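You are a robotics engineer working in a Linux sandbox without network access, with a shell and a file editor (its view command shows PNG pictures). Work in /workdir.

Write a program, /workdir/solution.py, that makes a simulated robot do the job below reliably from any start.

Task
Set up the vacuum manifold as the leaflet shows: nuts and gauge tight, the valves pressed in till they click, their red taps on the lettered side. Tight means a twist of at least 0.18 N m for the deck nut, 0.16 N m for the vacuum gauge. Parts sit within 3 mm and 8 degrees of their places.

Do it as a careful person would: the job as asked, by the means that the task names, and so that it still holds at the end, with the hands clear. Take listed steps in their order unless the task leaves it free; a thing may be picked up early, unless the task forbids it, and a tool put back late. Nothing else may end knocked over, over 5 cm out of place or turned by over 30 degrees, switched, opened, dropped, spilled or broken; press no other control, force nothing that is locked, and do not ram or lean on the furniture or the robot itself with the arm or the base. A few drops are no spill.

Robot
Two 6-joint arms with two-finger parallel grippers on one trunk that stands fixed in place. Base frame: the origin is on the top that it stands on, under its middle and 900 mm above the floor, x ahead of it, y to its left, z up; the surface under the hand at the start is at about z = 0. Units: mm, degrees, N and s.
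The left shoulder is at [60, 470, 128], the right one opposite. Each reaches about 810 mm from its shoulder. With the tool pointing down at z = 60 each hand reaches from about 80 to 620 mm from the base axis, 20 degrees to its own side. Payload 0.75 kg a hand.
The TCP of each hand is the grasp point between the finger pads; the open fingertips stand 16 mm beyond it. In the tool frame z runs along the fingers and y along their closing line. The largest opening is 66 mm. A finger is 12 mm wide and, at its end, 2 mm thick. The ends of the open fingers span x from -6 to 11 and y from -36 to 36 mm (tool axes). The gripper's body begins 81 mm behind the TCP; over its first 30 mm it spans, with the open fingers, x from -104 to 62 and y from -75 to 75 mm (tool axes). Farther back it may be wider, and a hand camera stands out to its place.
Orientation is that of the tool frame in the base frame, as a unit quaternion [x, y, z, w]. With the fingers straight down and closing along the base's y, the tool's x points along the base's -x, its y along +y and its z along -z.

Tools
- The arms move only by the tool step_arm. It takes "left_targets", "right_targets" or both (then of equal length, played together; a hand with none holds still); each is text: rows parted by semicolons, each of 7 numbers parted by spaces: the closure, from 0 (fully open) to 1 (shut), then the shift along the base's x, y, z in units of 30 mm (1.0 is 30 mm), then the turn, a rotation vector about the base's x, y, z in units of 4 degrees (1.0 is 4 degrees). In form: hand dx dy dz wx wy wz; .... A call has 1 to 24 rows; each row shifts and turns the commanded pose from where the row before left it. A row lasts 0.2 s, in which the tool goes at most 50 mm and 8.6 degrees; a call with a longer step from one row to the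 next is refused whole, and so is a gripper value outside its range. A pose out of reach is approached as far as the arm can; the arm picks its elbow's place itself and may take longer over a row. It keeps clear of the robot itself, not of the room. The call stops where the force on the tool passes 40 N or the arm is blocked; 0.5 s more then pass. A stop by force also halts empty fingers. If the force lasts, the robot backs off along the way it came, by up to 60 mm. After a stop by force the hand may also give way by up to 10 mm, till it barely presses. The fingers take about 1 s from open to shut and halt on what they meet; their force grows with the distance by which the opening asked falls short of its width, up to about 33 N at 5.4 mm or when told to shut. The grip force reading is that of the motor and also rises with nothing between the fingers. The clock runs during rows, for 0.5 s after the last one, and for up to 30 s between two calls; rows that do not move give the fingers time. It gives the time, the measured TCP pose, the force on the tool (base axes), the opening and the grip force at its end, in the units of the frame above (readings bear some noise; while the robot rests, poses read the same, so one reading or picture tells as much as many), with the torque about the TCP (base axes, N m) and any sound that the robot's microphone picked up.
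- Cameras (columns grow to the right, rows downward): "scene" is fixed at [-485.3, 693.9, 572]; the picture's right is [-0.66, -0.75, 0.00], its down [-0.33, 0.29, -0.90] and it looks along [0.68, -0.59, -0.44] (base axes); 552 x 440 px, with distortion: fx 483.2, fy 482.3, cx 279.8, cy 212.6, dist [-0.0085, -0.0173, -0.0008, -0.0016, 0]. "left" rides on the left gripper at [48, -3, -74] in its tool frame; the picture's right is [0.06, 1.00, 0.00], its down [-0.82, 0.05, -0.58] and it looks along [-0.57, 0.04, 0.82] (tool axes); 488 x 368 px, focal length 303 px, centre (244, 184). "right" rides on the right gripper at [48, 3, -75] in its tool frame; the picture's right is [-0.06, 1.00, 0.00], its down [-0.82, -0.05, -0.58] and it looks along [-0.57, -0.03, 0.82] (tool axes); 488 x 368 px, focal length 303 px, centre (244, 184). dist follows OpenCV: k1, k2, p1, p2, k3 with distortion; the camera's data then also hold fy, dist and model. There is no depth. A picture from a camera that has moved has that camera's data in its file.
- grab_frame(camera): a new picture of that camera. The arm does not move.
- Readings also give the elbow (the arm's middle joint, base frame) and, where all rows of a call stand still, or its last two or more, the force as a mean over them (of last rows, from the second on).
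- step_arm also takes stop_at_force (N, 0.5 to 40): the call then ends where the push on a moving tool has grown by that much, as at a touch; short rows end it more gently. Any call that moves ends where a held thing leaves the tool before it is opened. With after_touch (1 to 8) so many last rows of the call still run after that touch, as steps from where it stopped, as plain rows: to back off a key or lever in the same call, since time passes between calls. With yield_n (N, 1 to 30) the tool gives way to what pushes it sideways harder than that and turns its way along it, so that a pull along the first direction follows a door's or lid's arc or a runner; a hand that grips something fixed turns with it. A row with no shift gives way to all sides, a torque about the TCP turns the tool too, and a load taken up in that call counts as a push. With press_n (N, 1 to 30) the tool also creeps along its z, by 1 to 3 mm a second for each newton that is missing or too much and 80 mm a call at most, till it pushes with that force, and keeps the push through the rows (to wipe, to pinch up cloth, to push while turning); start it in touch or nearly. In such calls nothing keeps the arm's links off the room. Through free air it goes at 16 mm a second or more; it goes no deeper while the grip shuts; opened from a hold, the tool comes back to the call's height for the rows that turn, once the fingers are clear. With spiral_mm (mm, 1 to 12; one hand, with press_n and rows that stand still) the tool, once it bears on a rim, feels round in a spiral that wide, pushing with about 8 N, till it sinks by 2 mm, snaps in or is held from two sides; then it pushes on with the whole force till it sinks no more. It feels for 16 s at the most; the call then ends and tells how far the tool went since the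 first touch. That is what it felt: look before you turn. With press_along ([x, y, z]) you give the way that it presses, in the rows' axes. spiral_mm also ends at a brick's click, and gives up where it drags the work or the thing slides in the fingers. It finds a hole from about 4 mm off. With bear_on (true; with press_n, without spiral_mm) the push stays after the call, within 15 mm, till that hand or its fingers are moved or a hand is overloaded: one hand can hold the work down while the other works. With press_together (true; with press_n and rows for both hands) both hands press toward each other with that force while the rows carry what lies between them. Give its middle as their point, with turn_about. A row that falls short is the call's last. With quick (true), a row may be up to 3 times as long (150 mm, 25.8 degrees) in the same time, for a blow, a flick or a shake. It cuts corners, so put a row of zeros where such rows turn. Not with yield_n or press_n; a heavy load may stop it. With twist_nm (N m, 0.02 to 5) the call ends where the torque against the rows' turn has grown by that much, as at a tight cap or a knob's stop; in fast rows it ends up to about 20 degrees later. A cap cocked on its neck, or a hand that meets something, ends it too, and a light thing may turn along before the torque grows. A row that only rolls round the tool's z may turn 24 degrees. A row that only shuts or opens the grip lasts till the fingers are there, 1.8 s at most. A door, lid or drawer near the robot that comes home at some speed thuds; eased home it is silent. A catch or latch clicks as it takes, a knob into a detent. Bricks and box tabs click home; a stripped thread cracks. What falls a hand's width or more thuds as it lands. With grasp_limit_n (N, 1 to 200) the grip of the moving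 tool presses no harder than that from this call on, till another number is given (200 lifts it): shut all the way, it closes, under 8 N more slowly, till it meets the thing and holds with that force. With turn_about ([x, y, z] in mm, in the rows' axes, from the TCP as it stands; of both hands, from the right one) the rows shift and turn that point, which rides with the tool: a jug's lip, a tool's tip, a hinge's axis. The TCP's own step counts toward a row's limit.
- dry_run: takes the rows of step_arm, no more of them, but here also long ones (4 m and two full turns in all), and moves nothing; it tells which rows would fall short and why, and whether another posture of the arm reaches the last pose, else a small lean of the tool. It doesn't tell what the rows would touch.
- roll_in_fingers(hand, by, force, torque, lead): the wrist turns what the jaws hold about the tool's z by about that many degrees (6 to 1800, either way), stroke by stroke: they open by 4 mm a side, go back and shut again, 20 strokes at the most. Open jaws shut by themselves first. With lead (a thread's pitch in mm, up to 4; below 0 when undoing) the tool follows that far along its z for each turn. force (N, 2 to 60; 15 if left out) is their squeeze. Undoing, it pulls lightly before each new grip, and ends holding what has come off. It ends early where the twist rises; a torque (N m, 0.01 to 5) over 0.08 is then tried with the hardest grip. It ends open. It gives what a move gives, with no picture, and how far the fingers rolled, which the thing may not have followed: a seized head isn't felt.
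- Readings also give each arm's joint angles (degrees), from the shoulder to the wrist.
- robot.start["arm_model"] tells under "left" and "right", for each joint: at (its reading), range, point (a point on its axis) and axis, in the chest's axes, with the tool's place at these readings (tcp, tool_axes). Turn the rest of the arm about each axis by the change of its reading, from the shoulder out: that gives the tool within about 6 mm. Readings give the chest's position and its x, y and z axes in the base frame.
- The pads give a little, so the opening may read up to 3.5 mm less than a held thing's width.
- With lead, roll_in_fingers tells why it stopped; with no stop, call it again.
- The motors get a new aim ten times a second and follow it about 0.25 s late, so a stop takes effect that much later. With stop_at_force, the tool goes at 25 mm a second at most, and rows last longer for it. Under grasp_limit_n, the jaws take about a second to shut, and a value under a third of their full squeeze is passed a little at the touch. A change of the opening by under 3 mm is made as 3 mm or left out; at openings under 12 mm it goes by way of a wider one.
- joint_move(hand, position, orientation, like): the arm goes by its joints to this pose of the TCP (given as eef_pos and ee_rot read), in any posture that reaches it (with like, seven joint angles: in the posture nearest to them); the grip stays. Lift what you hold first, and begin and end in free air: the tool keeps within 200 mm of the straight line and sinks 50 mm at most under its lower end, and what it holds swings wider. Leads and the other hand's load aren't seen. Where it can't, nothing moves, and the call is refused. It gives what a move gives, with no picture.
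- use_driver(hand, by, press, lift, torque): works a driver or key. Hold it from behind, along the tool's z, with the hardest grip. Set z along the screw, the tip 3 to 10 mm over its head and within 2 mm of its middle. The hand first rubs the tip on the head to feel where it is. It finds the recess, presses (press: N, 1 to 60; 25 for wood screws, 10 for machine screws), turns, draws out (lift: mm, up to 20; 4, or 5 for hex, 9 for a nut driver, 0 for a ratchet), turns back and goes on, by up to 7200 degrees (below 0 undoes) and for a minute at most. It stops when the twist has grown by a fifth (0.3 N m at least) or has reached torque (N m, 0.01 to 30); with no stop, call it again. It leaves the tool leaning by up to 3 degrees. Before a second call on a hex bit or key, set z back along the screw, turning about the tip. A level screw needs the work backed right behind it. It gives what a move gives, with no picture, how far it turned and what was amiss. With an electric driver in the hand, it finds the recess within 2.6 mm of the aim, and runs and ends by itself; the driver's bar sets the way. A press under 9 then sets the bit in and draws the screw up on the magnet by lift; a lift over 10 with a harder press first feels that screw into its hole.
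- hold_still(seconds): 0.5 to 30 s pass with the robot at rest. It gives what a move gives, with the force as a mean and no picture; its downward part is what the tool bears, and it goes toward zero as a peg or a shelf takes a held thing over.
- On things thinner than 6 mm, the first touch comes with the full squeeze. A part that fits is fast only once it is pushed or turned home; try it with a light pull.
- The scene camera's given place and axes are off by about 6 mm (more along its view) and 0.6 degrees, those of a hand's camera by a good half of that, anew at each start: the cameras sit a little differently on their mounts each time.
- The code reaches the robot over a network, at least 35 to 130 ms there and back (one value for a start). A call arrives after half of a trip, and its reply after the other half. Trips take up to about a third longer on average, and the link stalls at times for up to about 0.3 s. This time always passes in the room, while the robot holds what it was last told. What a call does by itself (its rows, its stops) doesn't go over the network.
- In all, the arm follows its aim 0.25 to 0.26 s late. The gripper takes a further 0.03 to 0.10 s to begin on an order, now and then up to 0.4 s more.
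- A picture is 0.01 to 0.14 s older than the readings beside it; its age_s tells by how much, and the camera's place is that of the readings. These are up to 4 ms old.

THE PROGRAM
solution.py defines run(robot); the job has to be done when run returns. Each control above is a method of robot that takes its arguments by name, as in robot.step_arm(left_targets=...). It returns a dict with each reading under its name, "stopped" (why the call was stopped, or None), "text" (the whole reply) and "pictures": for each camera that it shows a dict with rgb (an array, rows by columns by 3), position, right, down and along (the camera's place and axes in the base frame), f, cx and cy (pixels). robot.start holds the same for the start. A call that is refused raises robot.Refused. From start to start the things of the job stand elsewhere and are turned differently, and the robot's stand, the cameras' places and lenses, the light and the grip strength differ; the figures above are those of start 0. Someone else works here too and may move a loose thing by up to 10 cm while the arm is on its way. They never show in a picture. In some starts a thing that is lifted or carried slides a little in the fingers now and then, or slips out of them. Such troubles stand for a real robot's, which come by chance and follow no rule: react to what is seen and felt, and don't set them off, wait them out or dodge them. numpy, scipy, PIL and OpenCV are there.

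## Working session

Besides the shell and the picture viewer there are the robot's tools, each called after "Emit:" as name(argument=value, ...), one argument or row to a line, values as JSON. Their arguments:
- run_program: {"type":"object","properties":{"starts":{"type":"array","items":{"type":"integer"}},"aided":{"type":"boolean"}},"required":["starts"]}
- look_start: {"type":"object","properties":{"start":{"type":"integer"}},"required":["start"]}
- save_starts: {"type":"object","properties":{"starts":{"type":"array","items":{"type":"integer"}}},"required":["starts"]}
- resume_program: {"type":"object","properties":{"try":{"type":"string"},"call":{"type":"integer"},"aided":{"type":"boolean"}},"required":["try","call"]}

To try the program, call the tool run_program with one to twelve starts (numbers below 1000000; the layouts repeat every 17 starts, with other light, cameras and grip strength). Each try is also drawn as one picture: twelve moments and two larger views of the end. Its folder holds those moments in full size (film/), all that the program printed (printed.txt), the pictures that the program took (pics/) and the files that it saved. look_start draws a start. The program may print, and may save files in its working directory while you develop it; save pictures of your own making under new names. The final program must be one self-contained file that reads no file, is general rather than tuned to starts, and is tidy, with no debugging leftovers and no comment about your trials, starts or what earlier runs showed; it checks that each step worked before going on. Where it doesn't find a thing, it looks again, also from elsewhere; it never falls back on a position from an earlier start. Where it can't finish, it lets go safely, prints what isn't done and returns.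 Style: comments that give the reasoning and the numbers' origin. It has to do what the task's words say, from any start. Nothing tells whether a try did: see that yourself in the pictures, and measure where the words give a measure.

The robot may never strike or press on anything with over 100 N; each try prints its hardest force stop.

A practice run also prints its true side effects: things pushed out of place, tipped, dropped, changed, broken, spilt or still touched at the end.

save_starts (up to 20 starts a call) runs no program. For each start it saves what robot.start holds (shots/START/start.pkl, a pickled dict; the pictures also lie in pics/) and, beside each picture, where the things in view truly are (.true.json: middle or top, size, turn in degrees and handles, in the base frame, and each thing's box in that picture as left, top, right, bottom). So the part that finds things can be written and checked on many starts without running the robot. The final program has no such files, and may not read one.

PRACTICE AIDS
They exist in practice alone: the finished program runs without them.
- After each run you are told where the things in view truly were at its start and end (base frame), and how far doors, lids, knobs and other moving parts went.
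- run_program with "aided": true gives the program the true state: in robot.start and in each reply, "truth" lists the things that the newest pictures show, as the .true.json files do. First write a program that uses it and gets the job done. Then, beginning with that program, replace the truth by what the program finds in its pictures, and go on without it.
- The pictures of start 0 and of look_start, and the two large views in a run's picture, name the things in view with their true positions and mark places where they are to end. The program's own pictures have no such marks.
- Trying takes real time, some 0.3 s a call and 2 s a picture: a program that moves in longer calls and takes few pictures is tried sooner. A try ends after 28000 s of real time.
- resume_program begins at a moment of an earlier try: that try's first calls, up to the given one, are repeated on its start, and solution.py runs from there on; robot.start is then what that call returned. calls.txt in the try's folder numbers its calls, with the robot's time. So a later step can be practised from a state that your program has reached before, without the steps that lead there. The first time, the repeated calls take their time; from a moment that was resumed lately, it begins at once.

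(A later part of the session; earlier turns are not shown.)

```bash
cd /workdir && cat src/f_bench.py; cat dev/dbg.py; cat dev/show.py dev/v.py
```

```text
# ---------------------------------------------------------------------------- finding things

BENCH_LOW, BENCH_HIGH = np.array([10, -440]), np.array([540, 610])     # where the hands can work
ON_BENCH = spread((25, 25, .2), (.1, .1, 8))       # just found: only the bench's plane is certain
NUDGED = spread((2, 2, .1), (.03, .03, .7))        # what a touch does to a loose thing
IN_RACK = spread(.4, (1.5, 1.5, 3))
# Each arm's views (x, y, z, yaw) of its half of the bench; they overlap and differ in direction.
VIEWS = {"left": ((250, 330, 230, -90), (260, 380, 220, 0), (320, 440, 220, 90), (330, 300, 240, 90),
                  (140, 140, 210, 0), (260, 200, 240, -90), (330, 200, 240, -140)),
         "right": ((250, -160, 260, 90), (250, -260, 260, 90), (250, -350, 260, 90),
                   (330, -240, 200, 0), (260, -260, 200, 170), (330, -230, 200, -70),
                   (200, -120, 200, 20))}
PARKED = {"left": (300, 380, 220, 0), "right": (300, -380, 220, 30)}

# How a part is gripped: the height of the finger tips on it, the opening beforehand, what the
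# opening then reads, where the camera may look (in the part's axes) and how the tool may lean.
Hold = namedtuple("Hold", "z opening width yaws leans", defaults=[(0,)])
ROUND = tuple(range(-180, 180, 15))
STAND_OFF = at(15, 0, -80)                    # from this far back the camera sees the part whole


def grip_pose(hold, yaw, lean):
    """The tool in the part's frame.  The tips end 17 mm beyond the TCP, 2.4 mm off its axis."""
    return pointing(0, 0, hold.z, yaw, lean) @ at(-2.4, 0, -17)


class Bench:
    """The things of the job, and the ways to find them."""

    def __init__(self, robot):
        self.robot, self.world = robot, World()
        world = self.world
        self.base = Node(world, "manifold base", base_shape())
        self.deck = Node(world, "deck", deck_shape(), Hold(2.5, 66, 57.6, (0, 180)))
        # The trough is held by its middle wall; leaning, the camera sees past the fingers.
        self.trough = Node(world, "waste trough", trough_shape(), Hold(32, 36, 11, (-90, 90), (20,)))
        self.gauge = Node(world, "gauge", gauge_shape(), Hold(14, 66, 42, ROUND, (0, 20)))
        self.rack = Node(world, "valve rack", rack_shape(45))
        self.funnel_rack = Node(world, "funnel rack", rack_shape(22.3), Hold(4, 62, 44, (0, 180)))
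        self.nuts = [Node(world, f"nut {k + 1}", nut_shape(), Hold(3, 46, 24.8, ROUND)) for k in range(2)]
        self.valves, self.columns, self.funnels = (
            [Node(world, f"{name} {k + 1}", shape, hold) for k in range(4)] for name, shape, hold in (
                ("valve", valve_shape(), Hold(24, 32, 13, (90,))),
                ("column", column_shape(), Hold(19, 32, 13, ROUND)),
                ("funnel", funnel_shape(), Hold(33, 40, 21.2, ROUND, (15, 25)))))
        self.homes, self.racked = {}, {self.rack: {}, self.funnel_rack: {}}
        for k, x in enumerate(RACK_HOLES):
            self.racked[self.rack][self.valves[k]] = at(x, -22.5, 8.2, -90)
            self.racked[self.rack][self.columns[k]] = at(x, 22.5, 8.2)
            self.racked[self.funnel_rack][self.funnels[k]] = at(x, 0, 5)
        self.left, self.right = Arm(robot, world, "left"), Arm(robot, world, "right")

    def other(self, arm):
        return self.right if arm is self.left else self.left

    def park(self, arm):
        if np.hypot(*(arm.pose()[:2, 3] - PARKED[arm.side][:2])) > 20:
            arm.travel(pointing(*PARKED[arm.side]), self.safe_height(arm))

    def look(self, arm, wanted=None, ignored=None):
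        """Take a picture and learn from it; returns it with the agreement of the parts seen."""
        picture = arm.photo()
        return picture, self.world.update(picture, arm.camera, wanted, ignored)

    def turns_of(self, thing):
        """The turns that a search has to try, given the thing's symmetry."""
        if thing.hold and thing.hold.yaws is ROUND:
            return [0]
        if thing in (self.base, self.rack) and not thing.known:
            return np.arange(-180, 180, 2.5)
        return yaw_of(thing.pose()) * thing.known + np.arange(-90, 90, 2.5)

    def find(self, thing, arm, picture):
        """Search a picture for a thing on the bench, and keep the place that fits best."""
        world, camera = self.world, arm.camera.pose()
        before, turns = world.save(), self.turns_of(thing)
        places = [at(*thing.pose()[:2, 3], 0, yaw_of(thing.pose()))] * thing.known
        if not thing.known:
            for part, local in self.racked.get(thing, {}).items():
                part.put(thing, local, IN_RACK)
        stack = thing.put(None, np.eye(4), ON_BENCH).stack()
        middle = camera[:2, 3] + 200 * camera[:2, 2]
        low, high = np.maximum(middle - 280, BENCH_LOW), np.minimum(middle + 280, BENCH_HIGH)
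        places += picture.scan(camera, [(part.shape, part.pose()) for part in stack
                                        if part.pose()[2, 3] < STUD_TOP], low, high, turns)
        if thing is self.base:                # its body looks the same from both ends
            places += [place @ at(2 * BODY_X, yaw=180) for place in places]
        unplaced, best, best_score = world.save(), None, 0
        for place in places:
            thing.put(None, place, ON_BENCH)
            shown, met = sum((world.match(picture, arm.camera, stack, .6) or {}).values(), np.zeros(2))
            free = self.clearance(thing.pose()[None, :3, 3] + UP, stack, []) > 0
            if free and met > 35 and met - .5 * shown > best_score:
                best, best_score = world.save(), met - .5 * shown
            world.restore(unplaced)
        world.restore(best or before)
        return best is not None

    def search(self, arm, things, views):
        """Look from view to view until these things are found."""
        for view in views:
            arm.travel(pointing(*view), max(view[2], self.safe_height(arm)))
            picture, _ = self.look(arm)
            things = [thing for thing in things if not self.find(thing, arm, picture)]
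            if not things:
                return
        raise Trouble("cannot find the " + " and the ".join(thing.name for thing in things))

    def views_of(self, arm, place):
        """Views from several sides that have this place on the bench in their middle."""
        outward = place - arm.links.shoulder
        yaws = np.arctan2(outward[1], outward[0]) / DEG + np.array([0, 70, -70, 140, -140])
        back = max(110, np.hypot(*outward[:2]) - 480)
        views = [(*apply(at(*place[:2], 0, yaw), (-back, 0, 190)), yaw) for yaw in yaws]
        return [view for view in views if arm.posture_for(pointing(*view)) is not None
                and self.clearance(apply(pointing(*view), hand_points(FULL_OPENING)), []) > 15]

    def in_place(self, arm, thing):
        """Whether a loose thing still stands where it was; if not, it is found again."""
        thing.loosen(NUDGED)
        was = thing.pose()
        picture, counts = self.look(arm, thing)
        if thing in counts:
            return np.linalg.norm(gap(was, thing.pose())[:3]) < 15
        if arm.held:                          # what it holds blocks this camera's view
            self.park(arm)
            self.relocate(self.other(arm), thing)
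            self.park(self.other(arm))
        elif not self.find(thing, arm, picture):
            self.relocate(arm, thing)
        return False

    def relocate(self, arm, thing):
        arm.set_opening(FULL_OPENING)
        self.search(arm, [thing], self.views_of(arm, thing.pose()[:3, 3]) + list(VIEWS[arm.side]))

    def safe_height(self, arm):
        """A height of the TCP at which the fingers and their load pass 30 mm over all parts."""
        load = arm.held.stack() if arm.held else []
        tops = [part.pose()[2, 3] + part.shape.corners()[1, 2] for part in self.world.parts()
                if not part.root().parent]
        hang = [arm.pose()[2, 3] - part.pose()[2, 3] for part in load]
        return max(tops + [STUD_TOP]) + max(hang + [20]) + 30

    def clearance(self, points, ignored, fixtures=FIXTURES):
        """How far these points stay from all that stands on the bench."""
        return distance(points, fixtures + [(part.pose(), part.shape.corners()) for part in self.world.parts()
                                            if part not in ignored and not part.root().parent])

    def best_grip(self, arm, part, pose, ignored):
        """The grip on a part at this pose that is in reach and leaves most room: merit, grip."""
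        best, hand = (-np.inf, None), hand_points(part.hold.opening)
        for lean in part.hold.leans:
            for yaw in part.hold.yaws:
                grip = grip_pose(part.hold, yaw, lean)
                tool = pose @ grip
                # Beyond 20 mm more room is of no use; then an upright, unwound wrist is better.
                room = min(self.clearance(apply(tool, hand), ignored), distance(apply(tool @ STAND_OFF, hand), FIXTURES), 20)
                if room - lean / 5 > best[0]:
                    angles = arm.posture_for(tool @ STAND_OFF)
                    if angles is not None and arm.posture_for(at(z=45) @ tool) is not None:
                        best = max(best, (room - lean / 5 - abs(angles[5]) / 50, grip), key=lambda b: b[0])
        return best


import core
from core import *
np.set_printoptions(precision=2,suppress=True,linewidth=200)
def overlay(world,pic,cam,sc=2,parts=None):
    im=cv2.resize(np.clip(pic.rgb*1.2,0,255).astype(np.uint8)[:,:,::-1],None,fx=sc,fy=sc,interpolation=cv2.INTER_CUBIC)
    for part,(P,uv,n,k) in world.sightings(pic,cam,parts or world.parts()).items():
        off=pic.search(uv,n,k,3)[0]
        for p,o in zip(uv,np.abs(off).min(1)): cv2.circle(im,tuple(((p+.5)*sc*16-8).astype(int).tolist()),6*sc,(0,255,0) if o<.9 else (0,255,255) if o<2 else (0,0,255),-1,cv2.LINE_AA,4)
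    return im[::-1,::-1].copy()
def ps(T): return '(%.1f %.1f %.1f yaw %.1f tilt %.1f)'%(*T[:3,3],yaw_of(T),tilt_of(T))
def cs(c): return ' '.join('%s:%d/%d'%(p.name,v[1],v[0]) for p,v in c.items())
def grid(ims,cols):
    ims=list(ims)
    while len(ims)%cols: ims.append(np.zeros_like(ims[0]))
    return np.vstack([np.hstack(ims[i:i+cols]) for i in range(0,len(ims),cols)])
import pickle,time,os,sys,traceback
class Tap:
    """robot wrapper: counts and logs calls"""
    def __init__(s,robot,n=0): s.r=robot;s.start=robot.start;s.Refused=robot.Refused;s.n=n;s.log=[('start',{},robot.start)];s.verbose=False
    def __getattr__(s,name):
        def call(**kw):
            r=getattr(s.r,name)(**kw);s.n+=1;s.log.append((name,kw,r));return r
        return call
    def dump(s): pickle.dump(s.log,open('log.pkl','wb'))
class Replay:
    Refused=RuntimeError
    def __init__(s,f): s.log=pickle.load(open(f,'rb'));s.start=s.log[0][2];s.n=0
    def __getattr__(s,name):
        def call(**kw):
            s.n+=1;assert s.log[s.n][0]==name,(s.n,name,s.log[s.n][0]);return s.log[s.n][2]
        return call
def walk(b,rp):
    """yield (arm,picture) for each logged hand picture"""
    while rp.n+1<len(rp.log):
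        name,kw,r=rp.log[rp.n+1]
        if name=='grab_frame' and kw['camera']!='scene':
            arm=getattr(b,kw['camera']);yield arm,arm.photo()
        else:
            rp.n+=1
            if 'left_eef_pos' in r: b.left.note(r);b.right.note(r)
def survey(b):
    for arm,views,want in((b.right,((250,-160,260,90),(250,-260,260,90),(250,-350,260,90)),[b.trough,b.funnel_rack,b.gauge,*b.nuts]),(b.left,((190,130,260,0),(250,330,230,-90),(260,380,220,0),(320,440,220,90)),[b.base,b.deck,b.rack])):
        for v in views:
            arm.travel(pointing(*v),220);pic,c=b.look(arm)
            for th in want:
                if not th.known: b.find(th,arm,pic)
def freeze(b,name):
    t=b.robot;b.robot=b.left.robot=b.right.robot=None
    pickle.dump((t.n,b),open(name+'.pkl','wb'));print('== state',name,'call',t.n)
    b.robot=b.left.robot=b.right.robot=t
def thaw(robot,path):
    n,b=pickle.load(open('/workdir/runs/'+path+'.pkl','rb'));t=Tap(robot,n);b.robot=b.left.robot=b.right.robot=t
    for p in b.world.nodes:
        f=getattr(core,p.name.replace('manifold ','').replace('waste ','').split(' ')[0]+'_shape',None)
        if f and 'rack' not in p.name: p.shape=f()
    for a in (b.left,b.right):
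        if not hasattr(a,'heard'): a.heard=''
        if not hasattr(a,'top'): a.top=a.links.angles
        if not hasattr(a,'commanded'): a.commanded=a.links.read_pose(a.links.angles)[:3,:3]
    return t,b
def see(b,arm,tag=''):
    pic,c=b.look(arm);cv2.imwrite(f'o{b.robot.n:03d}{tag}.png',overlay(b.world,pic,arm.camera));print(b.robot.n,tag,cs(c));return pic,c
def st(arm,T=None,tag=''):
    r=arm.reply;h=arm.side
    print(arm.robot.n,tag,'t%.0f'%r['time'],'err' if T is not None else 'at',gap(T,arm.pose())/spread(1,1) if T is not None else ps(arm.pose()),'F',np.array(r[h+'_wrist_force']),'w',r[h+'_gripper_width'],r[h+'_gripper_force'],r['stopped'] or '',r.get('sound') or '')
def extra(r): print('   >',' | '.join(l for l in r['text'].split('\n') if not l.startswith(('left_','right_','time','chest','truth'))))
def _trace(s,miss,turn): print('      settle',miss,turn)

# ---- instrumentation for the whole job
def short(t): return (t or '').replace('the force on the tool','F').replace(' (left hand)','').replace(' (right hand)','').split(';')[0].replace('stopped in row','row').replace('changed by as much as was asked','')[:60]
def instrument(level=1):
    if getattr(core,'_instr',0): return
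    core._instr=1
    def wrap_(cls,name,after=None,before=None):
        f=getattr(cls,name)
        def g(self,*a,**k):
            if before: before(self,*a,**k)
            r=f(self,*a,**k)
            if after: after(self,r,*a,**k)
            return r
        setattr(cls,name,g)
    def head(arm): return '%d t%.0f %s'%(arm.robot.n,arm.reply['time'],arm.side[0])
    def save(b,pic,arm,tag=''): cv2.imwrite(f'o{b.robot.n:04d}{tag}.jpg',overlay(b.world,pic,arm.camera))
    def a_look(b,r,arm,*a):
        save(b,r[0],arm);print(head(arm),'look',cs(r[1]).replace('manifold ','').replace('waste ','').replace('funnel ','f').replace('valve ','v').replace('column ','c').replace('nut ','n'))
    wrap_(core.Bench,'look',a_look)
    def a_find(b,r,th,arm,pic):
        if r: save(b,pic,arm,'f')
        print(head(arm),'find',th.name,ps(th.pose()) if r else 'NO')
    wrap_(core.Bench,'find',a_find)
    def a_hold(b,pic,arm):
        p=arm.held;c=b.world.agreement(pic,arm.camera,[p]);save(b,pic,arm,'h')
        print(head(arm),'hold',cs(c),'in tool',p.local[:3,3],'tilt %.1f'%tilt_of(p.local),'w',arm.opening)
    wrap_(core.Hands,'check_hold',a_hold)
    def a_send(arm,r,steps,**o):
        q=arm.reply;snd=[l for l in q['text'].split('\n') if not l.startswith(('left_','right_','time','chest','truth','stopped','left joints','right joints'))]
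        if q['stopped'] or any(k in o for k in('press_n','twist_nm','stop_at_force')) or q.get('sound'):
            print(head(arm),' '.join(f'{k[:6]}={v:.3g}' for k,v in o.items() if k!='press_along'),'tips',apply(arm.pose(),(0,0,17)),'F',np.array(q[arm.side+'_wrist_force']),'Tz',q[arm.side+'_wrist_torque'][2],'j6 %.0f'%arm.rolled(),'w',arm.opening,short(q['stopped']),' | '.join(snd)[:160])
    wrap_(core.Arm,'send',a_send)
    def a_lower(b,r,arm,place,force): print(head(arm),'lower -> height %.1f'%r,'miss',gap(place,arm.held.pose())[:2])
    wrap_(core.Hands,'lower',a_lower)
    def a_appr(arm,r,target,point=(0,0,15),*a,**k): print(head(arm),'approach miss',gap(target@at(*point),arm.pose()@at(*point))/spread(1,1))
    wrap_(core.Arm,'approach',a_appr)
    wrap_(core.Hands,'pick',lambda b,r,arm,p:print(head(arm),'PICKED',p.name,'w',arm.opening,'heading %.0f'%heading(arm.pose()),'lean %.0f'%tilt_of(arm.pose())))
    wrap_(core.Arm,'photo',lambda arm,pic:setattr(core,'_pic',pic))
    def a_seated(b,r,arm,p,seat):
        save(b,core._pic,arm,'s');print(head(arm),'SEATED' if r else 'NOT SEATED',cs(b.world.agreement(core._pic,arm.camera,[p])),gap(seat,p.local)/spread(1,1),'base',ps(b.base.pose()))
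    wrap_(core.Hands,'seated',a_seated)
    wrap_(core.Job,'back_off',before=lambda b:print(head(b.left),'BACKOFF',' > '.join('%s:%d'%(f.name,f.lineno) for f in traceback.extract_tb(sys.exc_info()[2]) if f.name not in('g','drive'))))
    wrap_(core.Hands,'set_down',before=lambda b,arm,spot:print(head(arm),'set down at',ps(spot)))
def drive(robot,state=None,first=None,last=None):
    instrument();import shutil;shutil.copy('/workdir/dev/core.py','core_used.py')
    if state: t,b=thaw(robot,state)
    else: t=Tap(robot);b=Job(t)
    steps=b.steps();names=[n for n,_ in steps]
    try:
        for name,step in steps[names.index(first) if first else 0:names.index(last)+1 if last else None]:
            print('=====',name);b.insist(name,step);freeze(b,name.replace(' ',''))
    except Exception as e:
        print('TROUBLE',e);print(' > '.join('%s:%d'%(f.name,f.lineno) for f in traceback.extract_tb(e.__traceback__) if f.name not in('g','drive')))
    finally: t.dump();sys.stdout.flush()
    return t,b
def rel(b,part,other):
    J=World.relative(part,other);return np.sqrt(np.diag(J@b.world.cov@J.T))/spread(1,1)
import pickle,sys,numpy as np
log=pickle.load(open('/workdir/runs/'+sys.argv[1]+'/log.pkl','rb'));side=sys.argv[4] if len(sys.argv)>4 else 'left'
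for i in range(int(sys.argv[2]),min(int(sys.argv[3])+1,len(log))):
    n,kw,r=log[i]
    rows=kw.get(side+'_targets')
    s=''
    if rows:
        R=np.array([[float(v) for v in x.split()] for x in rows.split(';')]);s='%d rows c%.2f d %s w %s'%(len(R),R[0,0],(R[:,1:4].sum(0)*30).round(1),(R[:,4:].sum(0)*4).round(1))
    print(i,n,s,{k:v for k,v in kw.items() if 'targets' not in k and k!='press_along'},'->','t',r.get('time'),r.get(side+'_eef_pos'),r.get(side+'_wrist_force'),r.get(side+'_gripper_width'),(r.get('stopped') or '')[:50],[l for l in r['text'].split('\n') if 'heard' in l or 'press' in l])
# v.py cols scale run/name ... : montage of overlays
import sys,cv2,numpy as np,glob
cols=int(sys.argv[1]);sc=float(sys.argv[2]);ims=[];run=None
for a in sys.argv[3:]:
    if 'start' in a: run=a;continue
    if a[0]=='p': f=glob.glob(f'/workdir/runs/{run}/pics/{int(a[1:]):03d}_*.png')[0];im=cv2.resize(cv2.imread(f)[::-1,::-1],None,fx=2,fy=2,interpolation=cv2.INTER_CUBIC)
    else:
        n=int(a.rstrip('hfs'));im=cv2.imread(f'/workdir/runs/{run}/o{n:04d}{a[len(str(n)):]}.jpg')
    im=cv2.resize(im,None,fx=sc,fy=sc,interpolation=cv2.INTER_AREA);cv2.putText(im,run[-8:]+' '+a,(5,18),0,.6,(0,255,255),2);ims.append(im)
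while len(ims)%cols: ims.append(ims[0]*0)
cv2.imwrite('/workdir/dev/m.png',np.vstack([np.hstack(ims[i:i+cols]) for i in range(0,len(ims),cols)]))
```

```bash
cd /workdir && for k in 18 24 28; do echo "#### $k"; sed -n '/===== waste/,$p' runs/036_start$k/log.txt | cut -c1-200 | head -48; done
```

```text
#### 18
===== waste trough
13 t46 l look trough:424/475 frack:65/67 f2:53/106 f3:65/105 f4:28/46
15 t48 l look trough:276/321 frack:64/66 f2:24/68 f3:79/135 f4:37/53
20 t55 l approach miss [-0.91  1.24  0.17  0.01 -0.17  0.05]
21 t56 l stop_a=12 tips [ 274.82 -115.77   35.41] F [-0.3  1.7  2.6] Tz -0.03 j6 16 w 36.0  
23 t59 l PICKED waste trough w 11.1 heading -83 lean 21
25 t60 l hold waste trough:167/191 in tool [17.37  0.15 50.87] tilt 20.9 w 11.1
27 t66 l hold waste trough:120/189 in tool [21.47  0.09 51.19] tilt 24.4 w 11.1
28 t66 l look trough:130/190 vrack:8/11 v2:18/35 v3:9/18 c2:10/10
32 t75 r look base:808/888 deck:242/252
32 t75 r find manifold base (239.2 138.6 0.0 yaw -79.3 tilt 0.1)
35 t86 l hold waste trough:151/198 in tool [19.72  0.26 53.16] tilt 20.6 w 11.1
36 t86 l look trough:162/200 vrack:4/6 v2:13/27
40 t94 r look base:796/882 deck:246/258
40 t94 r find manifold base (239.4 138.8 0.1 yaw -79.2 tilt 0.1)
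43 t105 l hold waste trough:154/200 in tool [19.67  0.35 53.47] tilt 20.5 w 11.1
44 t105 l look trough:158/200
48 t113 r look base:801/877 deck:234/249
48 t113 r find manifold base (239.4 139.7 0.0 yaw -79.2 tilt 0.1)
51 t124 l hold waste trough:158/202 in tool [19.57  0.38 53.65] tilt 20.4 w 11.1
52 t124 l look trough:158/202
56 t132 r look base:811/885 deck:234/251
56 t132 r find manifold base (239.3 140.6 0.0 yaw -79.2 tilt 0.1)
59 t143 l hold waste trough:157/198 in tool [19.64  0.43 53.58] tilt 20.4 w 11.1
60 t143 l look trough:162/198
64 t151 r look base:806/892 deck:243/254
64 t151 r find manifold base (239.4 140.7 0.1 yaw -79.2 tilt 0.1)
67 t163 l hold waste trough:164/203 in tool [19.57  0.39 53.65] tilt 20.3 w 11.1
68 t163 l look trough:162/202
72 t171 r look base:788/867 deck:250/261
72 t171 r find manifold base (239.4 141.4 0.0 yaw -79.2 tilt 0.1)
waste trough: the waste trough slipped out of the fingers
74 t182 l BACKOFF insist:1544 > lay:1480 > fit:1389 > travel:1055 > move:970 > follow:953 > play:939 > send:924
78 t189 l look base:677/815 frack:61/72
81 t194 l look base:520/724 deck:35/45
85 t202 l look base:654/701
89 t212 l look base:509/572 deck:206/277 vrack:76/84 v1:14/26 v2:10/27 v3:5/11 c1:9/9
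93 t224 l look base:493/510
97 t232 l look base:820/959 frack:97/108 f1:31/35 f2:7/12 f3:2/6 deck:67/113
100 t236 l look base:557/616 deck:48/82
104 t244 l look base:696/863 frack:42/46 f1:27/29 f2:11/16 n2:27/40
108 t254 l look base:636/814 deck:256/279 vrack:95/101 v1:19/46 v2:14/31 v3:14/28 v4:14/29 c1:4/6 c2:6/7 c3:10/10 c4:6/7
112 t267 l look base:769/859
TROUBLE lost
insist:1544 > lay:1479 > take:1363
#### 24
===== waste trough
13 t52 r look trough:373/466 base:386/455 frack:23/29 f1:92/95 f2:72/72 f3:53/56 f4:50/53 vrack:60/73 v1:15/30 v2:13/27 v3:17/37 v4:17/32 c1:9/17 c2:11/17 c3:10/17 c4:13/17 deck:130/148
15 t54 r look trough:383/446 base:379/446 vrack:51/60 v1:10/19 v2:20/33 v3:19/32 v4:22/31 c1:8/19 c2:2/14 c3:5/18 c4:8/16 deck:115/132
17 t58 r approach miss [-2.27  4.99 20.07  0.74 -0.75  0.16]
22 t63 r look trough:420/508 base:379/442 vrack:61/74 v1:14/26 v2:14/27 v3:18/35 v4:13/30 c1:12/24 c2:7/13 c3:9/15 c4:18/23 f1:60/64 f2:45/45 f3:30/32 f4:16/16 deck:123/139
24 t65 r look base:396/455 trough:379/444 vrack:49/56 v1:11/18 v2:23/27 v3:17/36 v4:15/32 c1:6/15 c2:2/15 c3:6/21 c4:7/17 deck:119/138
26 t69 r approach miss [-0.53  4.19 20.2   0.48 -0.76  0.  ]
31 t74 r look trough:411/506 base:372/423 vrack:62/73 v1:18/26 v2:12/31 v3:20/34 v4:14/29 c1:11/20 c2:10/11 c3:11/17 c4:14/23 f1:53/58 f2:42/42 f3:28/30 f4:11/11 deck:124/139
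33 t76 r look base:391/448 trough:377/433 vrack:51/59 v1:13/19 v2:22/29 v3:19/35 v4:21/33 c1:6/16 c2:3/16 c3:2/18 c4:6/16 deck:110/135
35 t80 r approach miss [-0.9   3.99 19.67  0.43 -0.83  0.09]
40 t85 r look trough:418/507 base:377/435 vrack:62/72 v1:22/34 v2:21/33 v3:18/32 v4:20/32 c1:10/16 c2:7/11 c3:15/22 c4:12/18 f1:62/65 f2:46/46 f3:32/33 f4:14/14 deck:119/141
42 t87 r look trough:394/450 base:382/444 vrack:51/57 v1:19/24 v2:20/25 v3:17/32 v4:22/38 c1:6/17 c2:2/9 c3:5/23 c4:6/18 deck:115/132
47 t94 r approach miss [ 0.42  0.11  0.67  0.36 -0.09 -0.12]
48 t95 r stop_a=12 tips [ 282.17 -129.78   33.25] F [2.  1.3 4.9] Tz 0.08 j6 -58 w 36.0  
50 t98 r PICKED waste trough w 11.2 heading 93 lean 20
50 t98 r set down at (170.0 -120.0 0.0 yaw 0.0 tilt 0.0)
52 t100 r hold waste trough:232/252 in tool [12.51 -0.17 47.68] tilt 19.6 w 11.2
54 t103 r hold waste trough:200/260 in tool [15.66  0.42 48.88] tilt 21.4 w 11.2
55 t106 r stop_a=6 tips [ 170.64 -112.56   38.08] F [1.2 3.5 0.8] Tz -0.05 j6 -32 w 11.2 row 9: F  
56 t107 r stop_a=6 tips [ 170.54 -112.43   37.99] F [0.9 0.3 0.2] Tz 0.02 j6 -31 w 11.2 row 3: F  
56 t107 r lower -> height 2.6 miss [0.64 5.  ]
59 t110 r look trough:377/468 base:287/364 vrack:23/37 v1:24/39 v2:15/26 v3:20/33 c1:6/14 c2:10/19 c3:16/25 deck:80/89
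63 t120 l look trough:406/477 frack:77/80 f1:45/66 n2:49/69
65 t122 l look trough:364/399 frack:70/73 f1:54/77 n2:59/80
70 t128 l approach miss [ 0.53 -0.42  0.96 -0.33 -0.14  0.  ]
71 t130 l stop_a=12 tips [ 169.41 -114.56   30.89] F [0.1 4.1 2. ] Tz -0.01 j6 12 w 36.0  
73 t132 l PICKED waste trough w 11.2 heading -90 lean 20
75 t133 l hold waste trough:170/220 in tool [11.98  0.59 45.01] tilt 19.5 w 11.2
waste trough: the waste trough slipped out of the fingers
76 t136 l BACKOFF insist:1544 > lay:1480 > fit:1389 > travel:1055 > move:970 > follow:953 > play:939 > send:924
81 t142 l look base:402/448 frack:106/118 f1:53/75 f2:52/72 f3:55/72 f4:59/72 n1:36/61 n2:45/57
84 t146 l look base:308/368 frack:49/49 f2:5/6 f3:13/22 n1:41/55
87 t151 l look base:754/893 frack:68/115 f1:58/67 f2:44/52 f3:22/22 f4:8/9
90 t155 l look base:547/618 deck:63/64
94 t164 l look base:753/865 frack:10/31 f1:55/70 n2:29/45 n1:30/37
98 t174 l look base:697/766 deck:275/282 vrack:75/81 v1:9/25 v2:15/26 v3:9/25 v4:9/22
102 t186 l look base:677/738 deck:39/45
TROUBLE lost
insist:1544 > lay:1479 > take:1363
#### 28
===== waste trough
13 t50 r look base:371/473 trough:358/454 vrack:68/76 v1:11/23 v2:16/28 v3:14/25 v4:16/32 c1:8/21 c2:9/22 c3:3/16 c4:10/25 deck:84/122 f2:18/18 f3:35/36 f4:29/38
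15 t53 r look base:380/491 trough:303/373 vrack:47/54 v1:11/23 v2:21/34 v3:21/33 v4:20/35 c1:5/16 c2:7/16 c3:3/15 c4:6/19 deck:59/97
20 t60 r approach miss [-0.2   0.06  0.4   0.22 -0.02  0.03]
21 t62 r stop_a=12 tips [ 250.02 -136.04   33.51] F [0.9 1.2 4.3] Tz 0.08 j6 -58 w 36.0  
23 t64 r PICKED waste trough w 11.2 heading 95 lean 20
23 t64 r set down at (170.0 -130.0 0.0 yaw 0.0 tilt 0.0)
25 t66 r hold waste trough:196/230 in tool [11.98  0.26 48.06] tilt 19.5 w 11.2
27 t69 r hold waste trough:191/230 in tool [11.97  0.27 48.25] tilt 19.6 w 11.2
28 t72 r stop_a=6 tips [ 171.61 -124.86   33.96] F [-0.2 -0.1 -0.6] Tz -0.06 j6 -31 w 11.2 row 9: F  
28 t72 r lower -> height 0.5 miss [1.89 4.84]
31 t75 r look trough:359/447 base:240/293 vrack:38/49 v1:21/30 v2:8/24 v3:17/34 c1:6/25 c2:9/24 c3:9/20 deck:33/45
35 t85 l look trough:404/438 frack:77/82 f1:76/102 f2:14/25 base:30/30
37 t87 l look trough:326/359 frack:63/67 f1:91/124
42 t93 l approach miss [ 0.01 -0.35  2.93 -0.35 -0.11 -0.  ]
43 t94 l stop_a=12 tips [ 171.5  -129.44   33.21] F [ 0.9 -3.   4.3] Tz -0.04 j6 13 w 36.0  
45 t96 l PICKED waste trough w 11.2 heading -90 lean 20
47 t98 l hold waste trough:177/199 in tool [15.88 -0.04 46.98] tilt 20.4 w 11.2
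49 t104 l hold waste trough:159/190 in tool [16.34 -0.19 48.08] tilt 18.4 w 11.2
50 t104 l look trough:164/190
54 t112 r look base:793/903 deck:283/318
54 t112 r find manifold base (273.0 82.2 0.0 yaw -85.4 tilt 0.1)
57 t123 l hold waste trough:160/191 in tool [16.36 -0.25 48.61] tilt 18.5 w 11.2
58 t123 l look trough:162/191
62 t132 r look base:797/892 deck:288/321
62 t132 r find manifold base (273.0 82.2 -0.0 yaw -85.3 tilt 0.1)
65 t143 l hold waste trough:165/191 in tool [16.34 -0.2  48.68] tilt 18.5 w 11.2
66 t143 l look trough:166/191
70 t151 r look base:782/893 deck:301/332
70 t151 r find manifold base (273.3 81.9 0.0 yaw -85.4 tilt 0.1)
73 t163 l hold waste trough:164/191 in tool [16.33 -0.27 48.66] tilt 18.5 w 11.2
74 t163 l look trough:167/191
78 t172 r look base:813/898 deck:292/328
78 t172 r find manifold base (273.0 82.1 0.0 yaw -85.3 tilt 0.1)
81 t184 l hold waste trough:169/191 in tool [16.34 -0.26 48.67] tilt 18.5 w 11.2
82 t184 l look trough:169/191
86 t192 r look base:800/900 deck:284/322
86 t192 r find manifold base (273.2 81.8 0.0 yaw -85.4 tilt 0.1)
89 t204 l hold waste trough:162/192 in tool [16.34 -0.34 48.67] tilt 18.5 w 11.2
90 t204 l look trough:167/191
94 t212 r look base:782/882 deck:279/319
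94 t212 r find manifold base (273.5 81.9 0.0 yaw -85.4 tilt 0.1)
97 t224 l hold waste trough:136/180 in tool [17.76 -0.24 49.83] tilt 17.4 w 10.8
98 t224 l look trough:143/178
102 t232 r look base:796/893 deck:303/342
102 t232 r find manifold base (273.2 81.5 0.0 yaw -85.4 tilt 0.1)
105 t243 l hold waste trough:149/177 in tool [17.84 -0.13 49.65] tilt 17.3 w 10.8
106 t243 l look trough:148/177
```

```bash
cd /workdir && python dev/v.py 3 0.55 036_start18 28 036_start28 50 036_start20 p5 036_start24 p20 2>&1; ls runs/036_start32/*.jpg | head -20;  sed -n '/===== waste/,/===== deck/p' runs/036_start32/log.txt | cut -c1-200;  sed -n '/===== waste/,/===== deck/p' runs/036_start33/log.txt | cut -c1-200
```

```text
Traceback (most recent call last):
  File "/workdir/dev/v.py", line 6, in <module>
    if a[0]=='p': f=glob.glob(f'/workdir/runs/{run}/pics/{int(a[1:]):03d}_*.png')[0];im=cv2.resize(cv2.imread(f)[::-1,::-1],None,fx=2,fy=2,interpolation=cv2.INTER_CUBIC)
                    ~~~~~~~~~~~~~~~~~~~~~~~~~~~~~~~~~~~~~~~~~~~~~~~~~~~~~~~~~~~~~^^^
IndexError: list index out of range
runs/036_start32/o0002.jpg
runs/036_start32/o0002f.jpg
runs/036_start32/o0004.jpg
runs/036_start32/o0004f.jpg
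runs/036_start32/o0007.jpg
runs/036_start32/o0007f.jpg
runs/036_start32/o0009.jpg
runs/036_start32/o0009f.jpg
runs/036_start32/o0011.jpg
runs/036_start32/o0011f.jpg
runs/036_start32/o0015.jpg
runs/036_start32/o0017.jpg
runs/036_start32/o0027h.jpg
runs/036_start32/o0030h.jpg
runs/036_start32/o0031.jpg
runs/036_start32/o0033h.jpg
runs/036_start32/o0047.jpg
runs/036_start32/o0047s.jpg
runs/036_start32/o0050.jpg
runs/036_start32/o0052.jpg
===== waste trough
15 t58 l look trough:372/418 frack:36/39 f1:81/113 f2:39/57 n2:33/48
17 t60 l look trough:343/376 frack:57/57 f1:95/136 n2:36/51
22 t66 l approach miss [-0.03  0.39  1.39 -0.4  -0.27  0.16]
23 t68 l stop_a=12 tips [ 193.16 -129.79   31.6 ] F [-3.   9.5 -0.8] Tz 0.0 j6 15 w 36.1  
25 t70 l PICKED waste trough w 11.0 heading -91 lean 20
27 t72 l hold waste trough:186/222 in tool [14.29  0.87 46.98] tilt 19.9 w 11.0
30 t78 l hold waste trough:196/219 in tool [14.27  0.46 47.  ] tilt 19.8 w 11.0
31 t78 l look trough:196/218 base:109/114
33 t80 l hold waste trough:184/217 in tool [14.27  0.29 47.  ] tilt 19.8 w 11.0
38 t87 l approach miss [ 0.5   0.74 -0.87  0.01 -0.05  0.05]
43 t92 l approach miss [ 0.55 -0.28  0.69 -0.36  0.02  0.05]
44 t97 l stop_a=6 tips [185.81 152.95  47.73] F [-0.9  3.1 -0.7] Tz -0.12 j6 -113 w 11.0 row 22: F  
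44 t97 l lower -> height 0.6 miss [1.21 0.64]
47 t100 l look base:294/316 deck:78/81
47 t100 l SEATED waste trough:340/438 [ 0.13 -1.22  0.09 -0.62  0.01 -0.05] base (193.0 123.8 0.0 yaw -72.0 tilt 0.0)
== state wastetrough call 47
===== deck
===== waste trough
15 t56 l look trough:423/497 n1:42/66
17 t58 l look trough:375/407 n1:56/74
19 t61 l approach miss [ 3.3  -0.42 19.95 -0.48 -0.15 -0.04]
24 t66 l look trough:414/477 n1:36/56
26 t68 l look trough:424/458 n1:68/94
28 t71 l approach miss [ 3.21 -1.75 19.85 -0.6  -0.18 -0.04]
33 t76 l look trough:412/464 n1:33/54
35 t78 l look trough:398/444 n1:59/88
37 t81 l approach miss [ 3.43 -1.01 21.62 -0.88 -0.12  0.03]
42 t87 l look trough:416/478 n1:35/57 frack:30/30
44 t88 l look trough:412/465 n1:63/86
46 t91 l approach miss [ 2.86 -2.49 19.77 -0.77 -0.16  0.24]
51 t97 l look trough:409/469 n1:32/48 n2:21/31
53 t99 l look trough:405/466 n1:63/88 frack:30/31 f2:6/7
58 t105 l approach miss [-1.37 -0.    1.04 -0.43  0.02  0.15]
59 t107 l stop_a=12 tips [ 211.61 -110.21   30.55] F [-2.7  5.8  2. ] Tz 0.03 j6 31 w 36.0  
61 t109 l PICKED waste trough w 11.1 heading -99 lean 20
63 t111 l hold waste trough:189/223 in tool [10.59  0.02 45.3 ] tilt 19.6 w 11.1
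65 t117 l hold waste trough:191/225 in tool [10.48 -0.17 45.58] tilt 19.6 w 11.1
66 t117 l look trough:194/225 base:150/158
68 t119 l hold waste trough:186/225 in tool [10.64 -0.01 45.52] tilt 19.7 w 11.1
73 t125 l approach miss [ 0.05 -0.31  0.    0.05 -0.12  0.1 ]
74 t131 l stop_a=6 tips [224.96 160.27  44.13] F [ 0.5 -0.8  0.5] Tz -0.12 j6 -81 w 11.1 row 23: F  
74 t131 l lower -> height -0.1 miss [-0.3  -1.11]
77 t133 l look base:327/343 deck:36/37
77 t133 l SEATED waste trough:340/432 [ 0.82  1.    0.33  1.83  0.05 -0.05] base (221.1 131.0 -0.2 yaw -97.4 tilt 0.1)
== state wastetrough call 77
===== deck
```

```bash
cd /workdir && python dev/v.py 3 0.55 036_start18 28 036_start28 50 036_start32 31 33h 036_start33 66 68h; grep -h "approach miss" runs/036_start3[23]/log.txt | awk '{gsub(/[\[\]]/," "); if ($8>5) print}' | head -40
```

```text
308 t489 l approach miss   4.64  0.41 19.83 -0.6  -0.37  0.25 
410 t656 r approach miss  -4.7   3.81 20.26  0.88 -0.39  0.49 
790 t1213 l approach miss  -0.36 -1.34  5.5  -0.76  0.01  0.   
19 t61 l approach miss   3.3  -0.42 19.95 -0.48 -0.15 -0.04 
28 t71 l approach miss   3.21 -1.75 19.85 -0.6  -0.18 -0.04 
37 t81 l approach miss   3.43 -1.01 21.62 -0.88 -0.12  0.03 
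46 t91 l approach miss   2.86 -2.49 19.77 -0.77 -0.16  0.24 
136 t223 l approach miss   4.45 -1.58 22.47 -1.05 -0.28  0.16 
273 t450 l approach miss   6.36 -1.18 20.49 -0.93 -0.43 -0.   
368 t612 r approach miss  -5.    4.1  20.87  0.8  -0.5   0.1  
494 t806 l approach miss   5.57 -1.47 19.08 -0.81 -0.43 -0.11 
639 t1007 l approach miss   2.07  3.54 19.3   0.22 -0.8  -0.05 
712 t1111 r approach miss   0.33  4.82 20.79  0.77 -1.03  0.36 
721 t1122 r approach miss  -0.19  4.52 19.17  0.72 -0.72  0.34 
788 t1224 l approach miss   0.25 -1.17  6.22 -0.73 -0.13 -0.02 
```

View /workdir/dev/m.png

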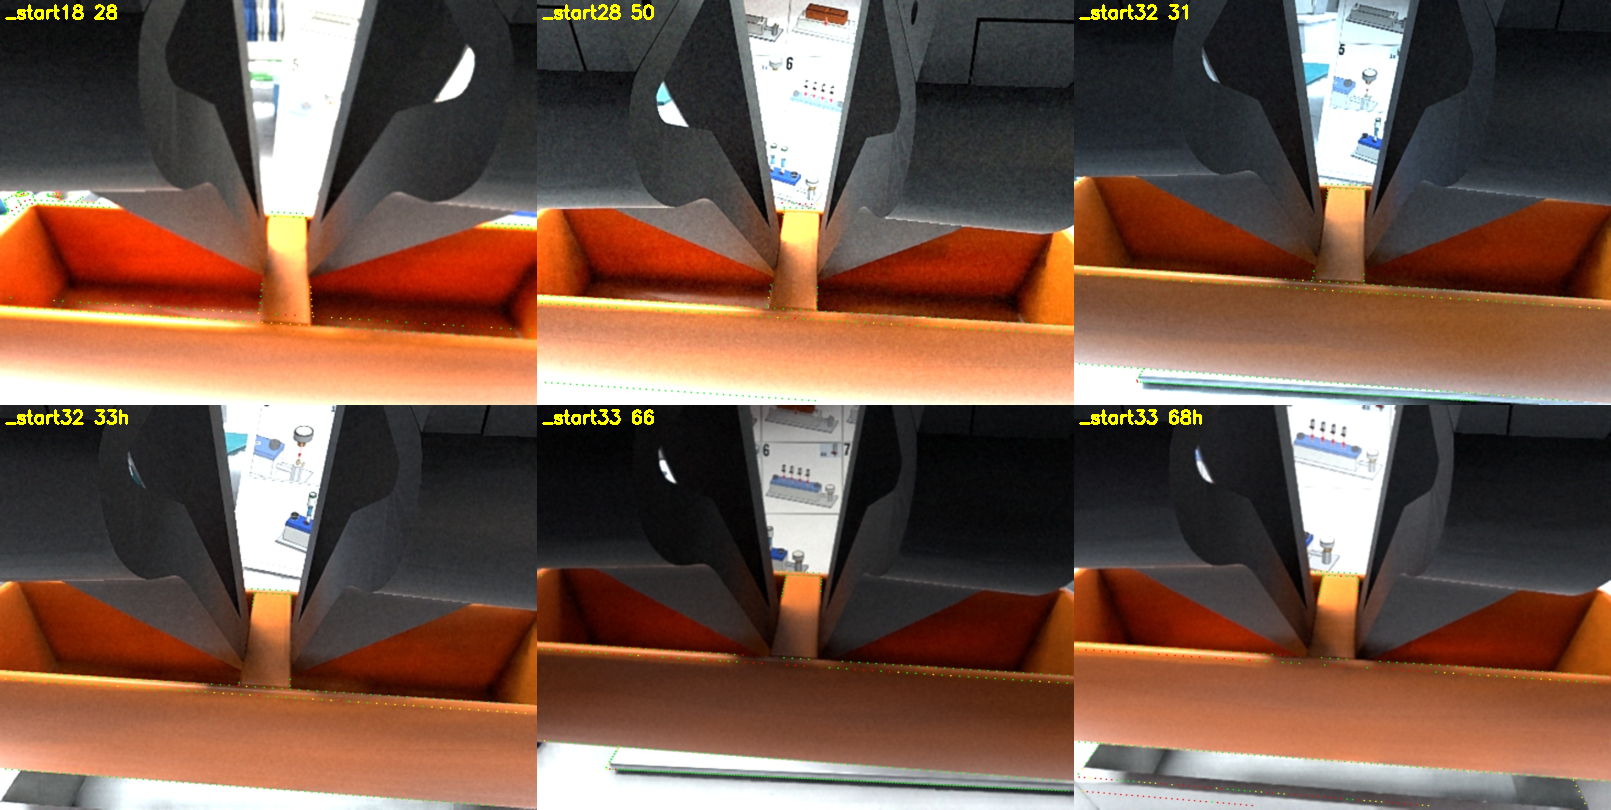

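```bash
cd /workdir && for k in 18 20 23 24 25 26 27 28 29 31; do echo "#### $k"; grep -E "hold|slipped|PICKED|TROUBLE|trough:" runs/036_start$k/log.txt | grep -E "hold|slipped|PICKED|TROUBLE|^waste" | sed -e 's/waste trough//; s/in tool//; s/hold//' | awk 'NR<=3 || /slipped|PICKED|TROUBLE/ {if (prev!="" && NR>4) print prev; print; prev=""; next} {prev=$0}' | cut -c1-120 | head -12; done; python dev/show.py 036_start24 70 78; ls runs/036_start24 | grep -v jpg; cat runs/036_start24/printed.txt | tail -20
```

```text
#### 18
23 t59 l PICKED  w 11.1 heading -83 lean 21
25 t60 l  :167/191  [17.37  0.15 50.87] tilt 20.9 w 11.1
27 t66 l  :120/189  [21.47  0.09 51.19] tilt 24.4 w 11.1
67 t163 l  :164/203  [19.57  0.39 53.65] tilt 20.3 w 11.1
: the waste trough slipped out of the fingers
TROUBLE lost
#### 20
61 t122 r PICKED  w 11.1 heading 86 lean 20
63 t125 r  :215/244  [10.81  0.23 46.8 ] tilt 19.5 w 11.1
65 t128 r  :207/249  [12.64  0.49 47.6 ] tilt 20.8 w 11.1
83 t156 l PICKED  w 11.1 heading -90 lean 20
: the waste trough does not go into its place
TROUBLE gave up on the 
#### 23
: cannot get  of the waste trough
90 t141 l PICKED  w 11.2 heading -94 lean 20
92 t142 l  :210/234  [14.19 -0.09 46.39] tilt 19.9 w 11.2
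: the waste trough does not go into its place
TROUBLE gave up on the 
#### 24
50 t98 r PICKED  w 11.2 heading 93 lean 20
52 t100 r  :232/252  [12.51 -0.17 47.68] tilt 19.6 w 11.2
54 t103 r  :200/260  [15.66  0.42 48.88] tilt 21.4 w 11.2
73 t132 l PICKED  w 11.2 heading -90 lean 20
75 t133 l  :170/220  [11.98  0.59 45.01] tilt 19.5 w 11.2
: the waste trough slipped out of the fingers
TROUBLE lost
#### 25
43 t92 l PICKED  w 11.1 heading -93 lean 20
45 t94 l  :156/192  [15.64  1.13 47.51] tilt 20.3 w 11.1
47 t99 l  :152/192  [15.66  1.07 47.94] tilt 20.4 w 11.1
71 t160 l  :142/202  [14.14  0.92 49.97] tilt 16.1 w 11.1
: the waste trough slipped out of the fingers
TROUBLE lost
#### 26
25 t68 r PICKED  w 11.0 heading 68 lean 20
27 t70 r  :207/234  [15.71  0.2  47.27] tilt 20.0 w 11.0
29 t73 r  :207/232  [15.72  0.11 47.17] tilt 20.0 w 11.0
47 t102 l PICKED  w 11.0 heading -90 lean 20
: the waste trough does not go into its place
TROUBLE gave up on the 
#### 27
25 t66 l PICKED  w 11.0 heading -87 lean 20
27 t68 l  :209/243  [15.61  0.19 51.  ] tilt 20.5 w 11.0
29 t73 l  :194/243  [15.55  0.05 50.51] tilt 20.3 w 11.0
140 t362 l  :196/265  [17.09 -0.37 53.8 ] tilt 19.4 w 11.0
: the waste trough slipped out of the fingers
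TROUBLE lost
#### 28
23 t64 r PICKED  w 11.2 heading 95 lean 20
25 t66 r  :196/230  [11.98  0.26 48.06] tilt 19.5 w 11.2
27 t69 r  :191/230  [11.97  0.27 48.25] tilt 19.6 w 11.2
45 t96 l PICKED  w 11.2 heading -90 lean 20
105 t243 l  :149/177  [17.84 -0.13 49.65] tilt 17.3 w 10.8
: the waste trough slipped out of the fingers
TROUBLE lost
#### 29
25 t75 r PICKED  w 11.0 heading 88 lean 20
27 t77 r  :213/243  [14.57  0.11 48.56] tilt 20.0 w 11.0
29 t80 r  :210/243  [14.55  0.05 48.59] tilt 20.0 w 11.0
: the waste trough is out of the left arm's reach
60 t133 r PICKED  w 11.0 heading 90 lean 20
64 t137 r  :206/240  [14.15 -0.07 46.52] tilt 19.9 w 11.0
100 t187 l PICKED  w 11.0 heading -90 lean 20
285 t665 l  :159/200  [14.72 -0.66 53.8 ] tilt 16.0 w 11.0
: the waste trough slipped out of the fingers
TROUBLE gave up on the 
#### 31
25 t72 r PICKED  w 11.1 heading 91 lean 20
27 t74 r  :212/231  [12.37 -0.04 46.02] tilt 19.6 w 11.1
29 t77 r  :212/231  [12.33 -0.09 46.1 ] tilt 19.6 w 11.1
70 t132 l PICKED  w 11.1 heading -90 lean 20
172 t347 l  :159/215  [10.64 -0.01 53.16] tilt 8.3 w 11.1
: the waste trough slipped out of the fingers
TROUBLE lost
70 step_arm 2 rows c0.45 d [-0.9 -0.1 -2.9] w [0.2 0.1 0. ] {} -> t 128.3 [162.2, -117.2, 59.1] [1.4, -1.9, 3.5] 36.0  []
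71 step_arm 4 rows c0.45 d [-0.5  0.4 -9.9] w [ 0.3  0.1 -0. ] {'stop_at_force': 12} -> t 129.7 [160.9, -115.1, 47.3] [0.1, 4.1, 2.0] 36.0  []
72 step_arm 1 rows c0.45 d [ 1.5 -2.6 13. ] w [-1.2 -0.1 -0. ] {} -> t 130.4 [161.0, -115.8, 47.2] [-1.3, 8.5, -1.9] 36.0  []
73 step_arm 1 rows c1.00 d [0. 0. 0.] w [0. 0. 0.] {} -> t 131.6 [160.8, -116.0, 47.4] [0.0, -0.7, -0.3] 11.2  []
74 step_arm 6 rows c1.00 d [-0.1 -0.1 40. ] w [-0.  0. -0.] {} -> t 133.3 [160.3, -117.6, 80.1] [1.0, -6.6, -0.6] 11.2  []
75 grab_frame  {'camera': 'left'} -> t None None None None  []
76 step_arm 24 rows c1.00 d [-25.1 244.5  70.1] w [ 4.1 -3.  90.1] {} -> t 136.3 [150.1, -73.1, 170.4] [0.8, -0.9, 0.4] 0.0 stopped in row 8 (left hand): the held thing left  ['heard: thud']
77 step_arm 1 rows c0.79 d [0. 0. 0.] w [0. 0. 0.] {} -> t 137.3 [150.3, -73.1, 170.4] [1.2, -1.3, 1.5] 14.0  []
78 step_arm  {} -> t 138.3 [150.3, -73.1, 170.3] [1.1, -0.5, 0.5] 14.0  []
calls.txt
core_used.py
film
film.png
log.pkl
log.txt
pics
printed.txt
solution.py
survey.pkl
```

```bash
cd /workdir && cat dev/slides.py; python dev/slides.py 036 | head -80; ls runs
```

```text
import sys,re,glob,numpy as np
for d in sorted(glob.glob('/workdir/runs/'+sys.argv[1]+'*')):
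    last=None;out=[]
    for l in open(d+'/log.txt'):
        if 'PICKED' in l: last=None
        m=re.match(r'(\d+) t\d+ . hold (.*?):.* in tool \[(.*)\] tilt ([\d.]+)',l)
        if m:
            v=np.array([float(x) for x in m[3].split()]+[float(m[4])])
            if last is not None and (np.abs(v-last)/[1.2,1.2,1.2,2]).max()>1: out.append('%s %s %s'%(m[1],m[2],(v-last).round(1)))
            last=v
    print(d[-10:],out)
36_start18 ['27 waste trough [ 4.1 -0.1  0.3  3.5]', '35 waste trough [-1.8  0.2  2.  -3.8]']
36_start20 ['65 waste trough [1.8 0.3 0.8 1.3]', '196 waste trough [ 0.2 -0.5  6.5 -2.3]', '348 waste trough [-2.   0.1  2.5 -3.2]']
36_start23 []
36_start24 ['54 waste trough [3.2 0.6 1.2 1.8]']
36_start25 ['71 waste trough [-1.6 -0.2  2.1 -4.3]']
36_start26 []
36_start27 ['84 waste trough [ 1.2 -0.4  0.8 -0.4]', '92 waste trough [-0.6  0.1  1.5 -2.6]']
36_start28 ['97 waste trough [ 1.4  0.1  1.2 -1.1]']
36_start29 ['189 waste trough [-0.8 -0.3  1.7 -3.4]', '197 waste trough [ 1.2 -0.2  1.8 -1.3]']
36_start31 ['90 waste trough [-1.5  0.1  1.2 -3.7]', '106 waste trough [-1.2 -0.2  1.5 -2.4]', '138 waste trough [-1.1 -0.   0.8 -2.8]', '169 waste trough [-1.6  0.1  0.6 -1.9]']
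36_start32 []
36_start33 []
002_start1
003_start0
004_start0
005_start0
006_start1
007_start1
007_start2
008_start0
008_start1
008_start10
008_start11
008_start2
008_start3
008_start4
008_start5
008_start6
008_start7
008_start8
008_start9
009_start0
010_start0
011_start0
012_start0
013_start0
014_start0
015_start0
016_start0
017_start0
018_start0
019_start0
020_start0
021_start0
022_start0
023_start0
024_start0
025_start0
026_start0
027_start0
028_start0
029_start0
030_start0
031_start0
032_start0
033_start0
034_start0
035_start1
035_start2
035_start3
035_start4
035_start5
035_start6
036_start18
036_start20
036_start23
036_start24
036_start25
036_start26
036_start27
036_start28
036_start29
036_start31
036_start32
036_start33
```

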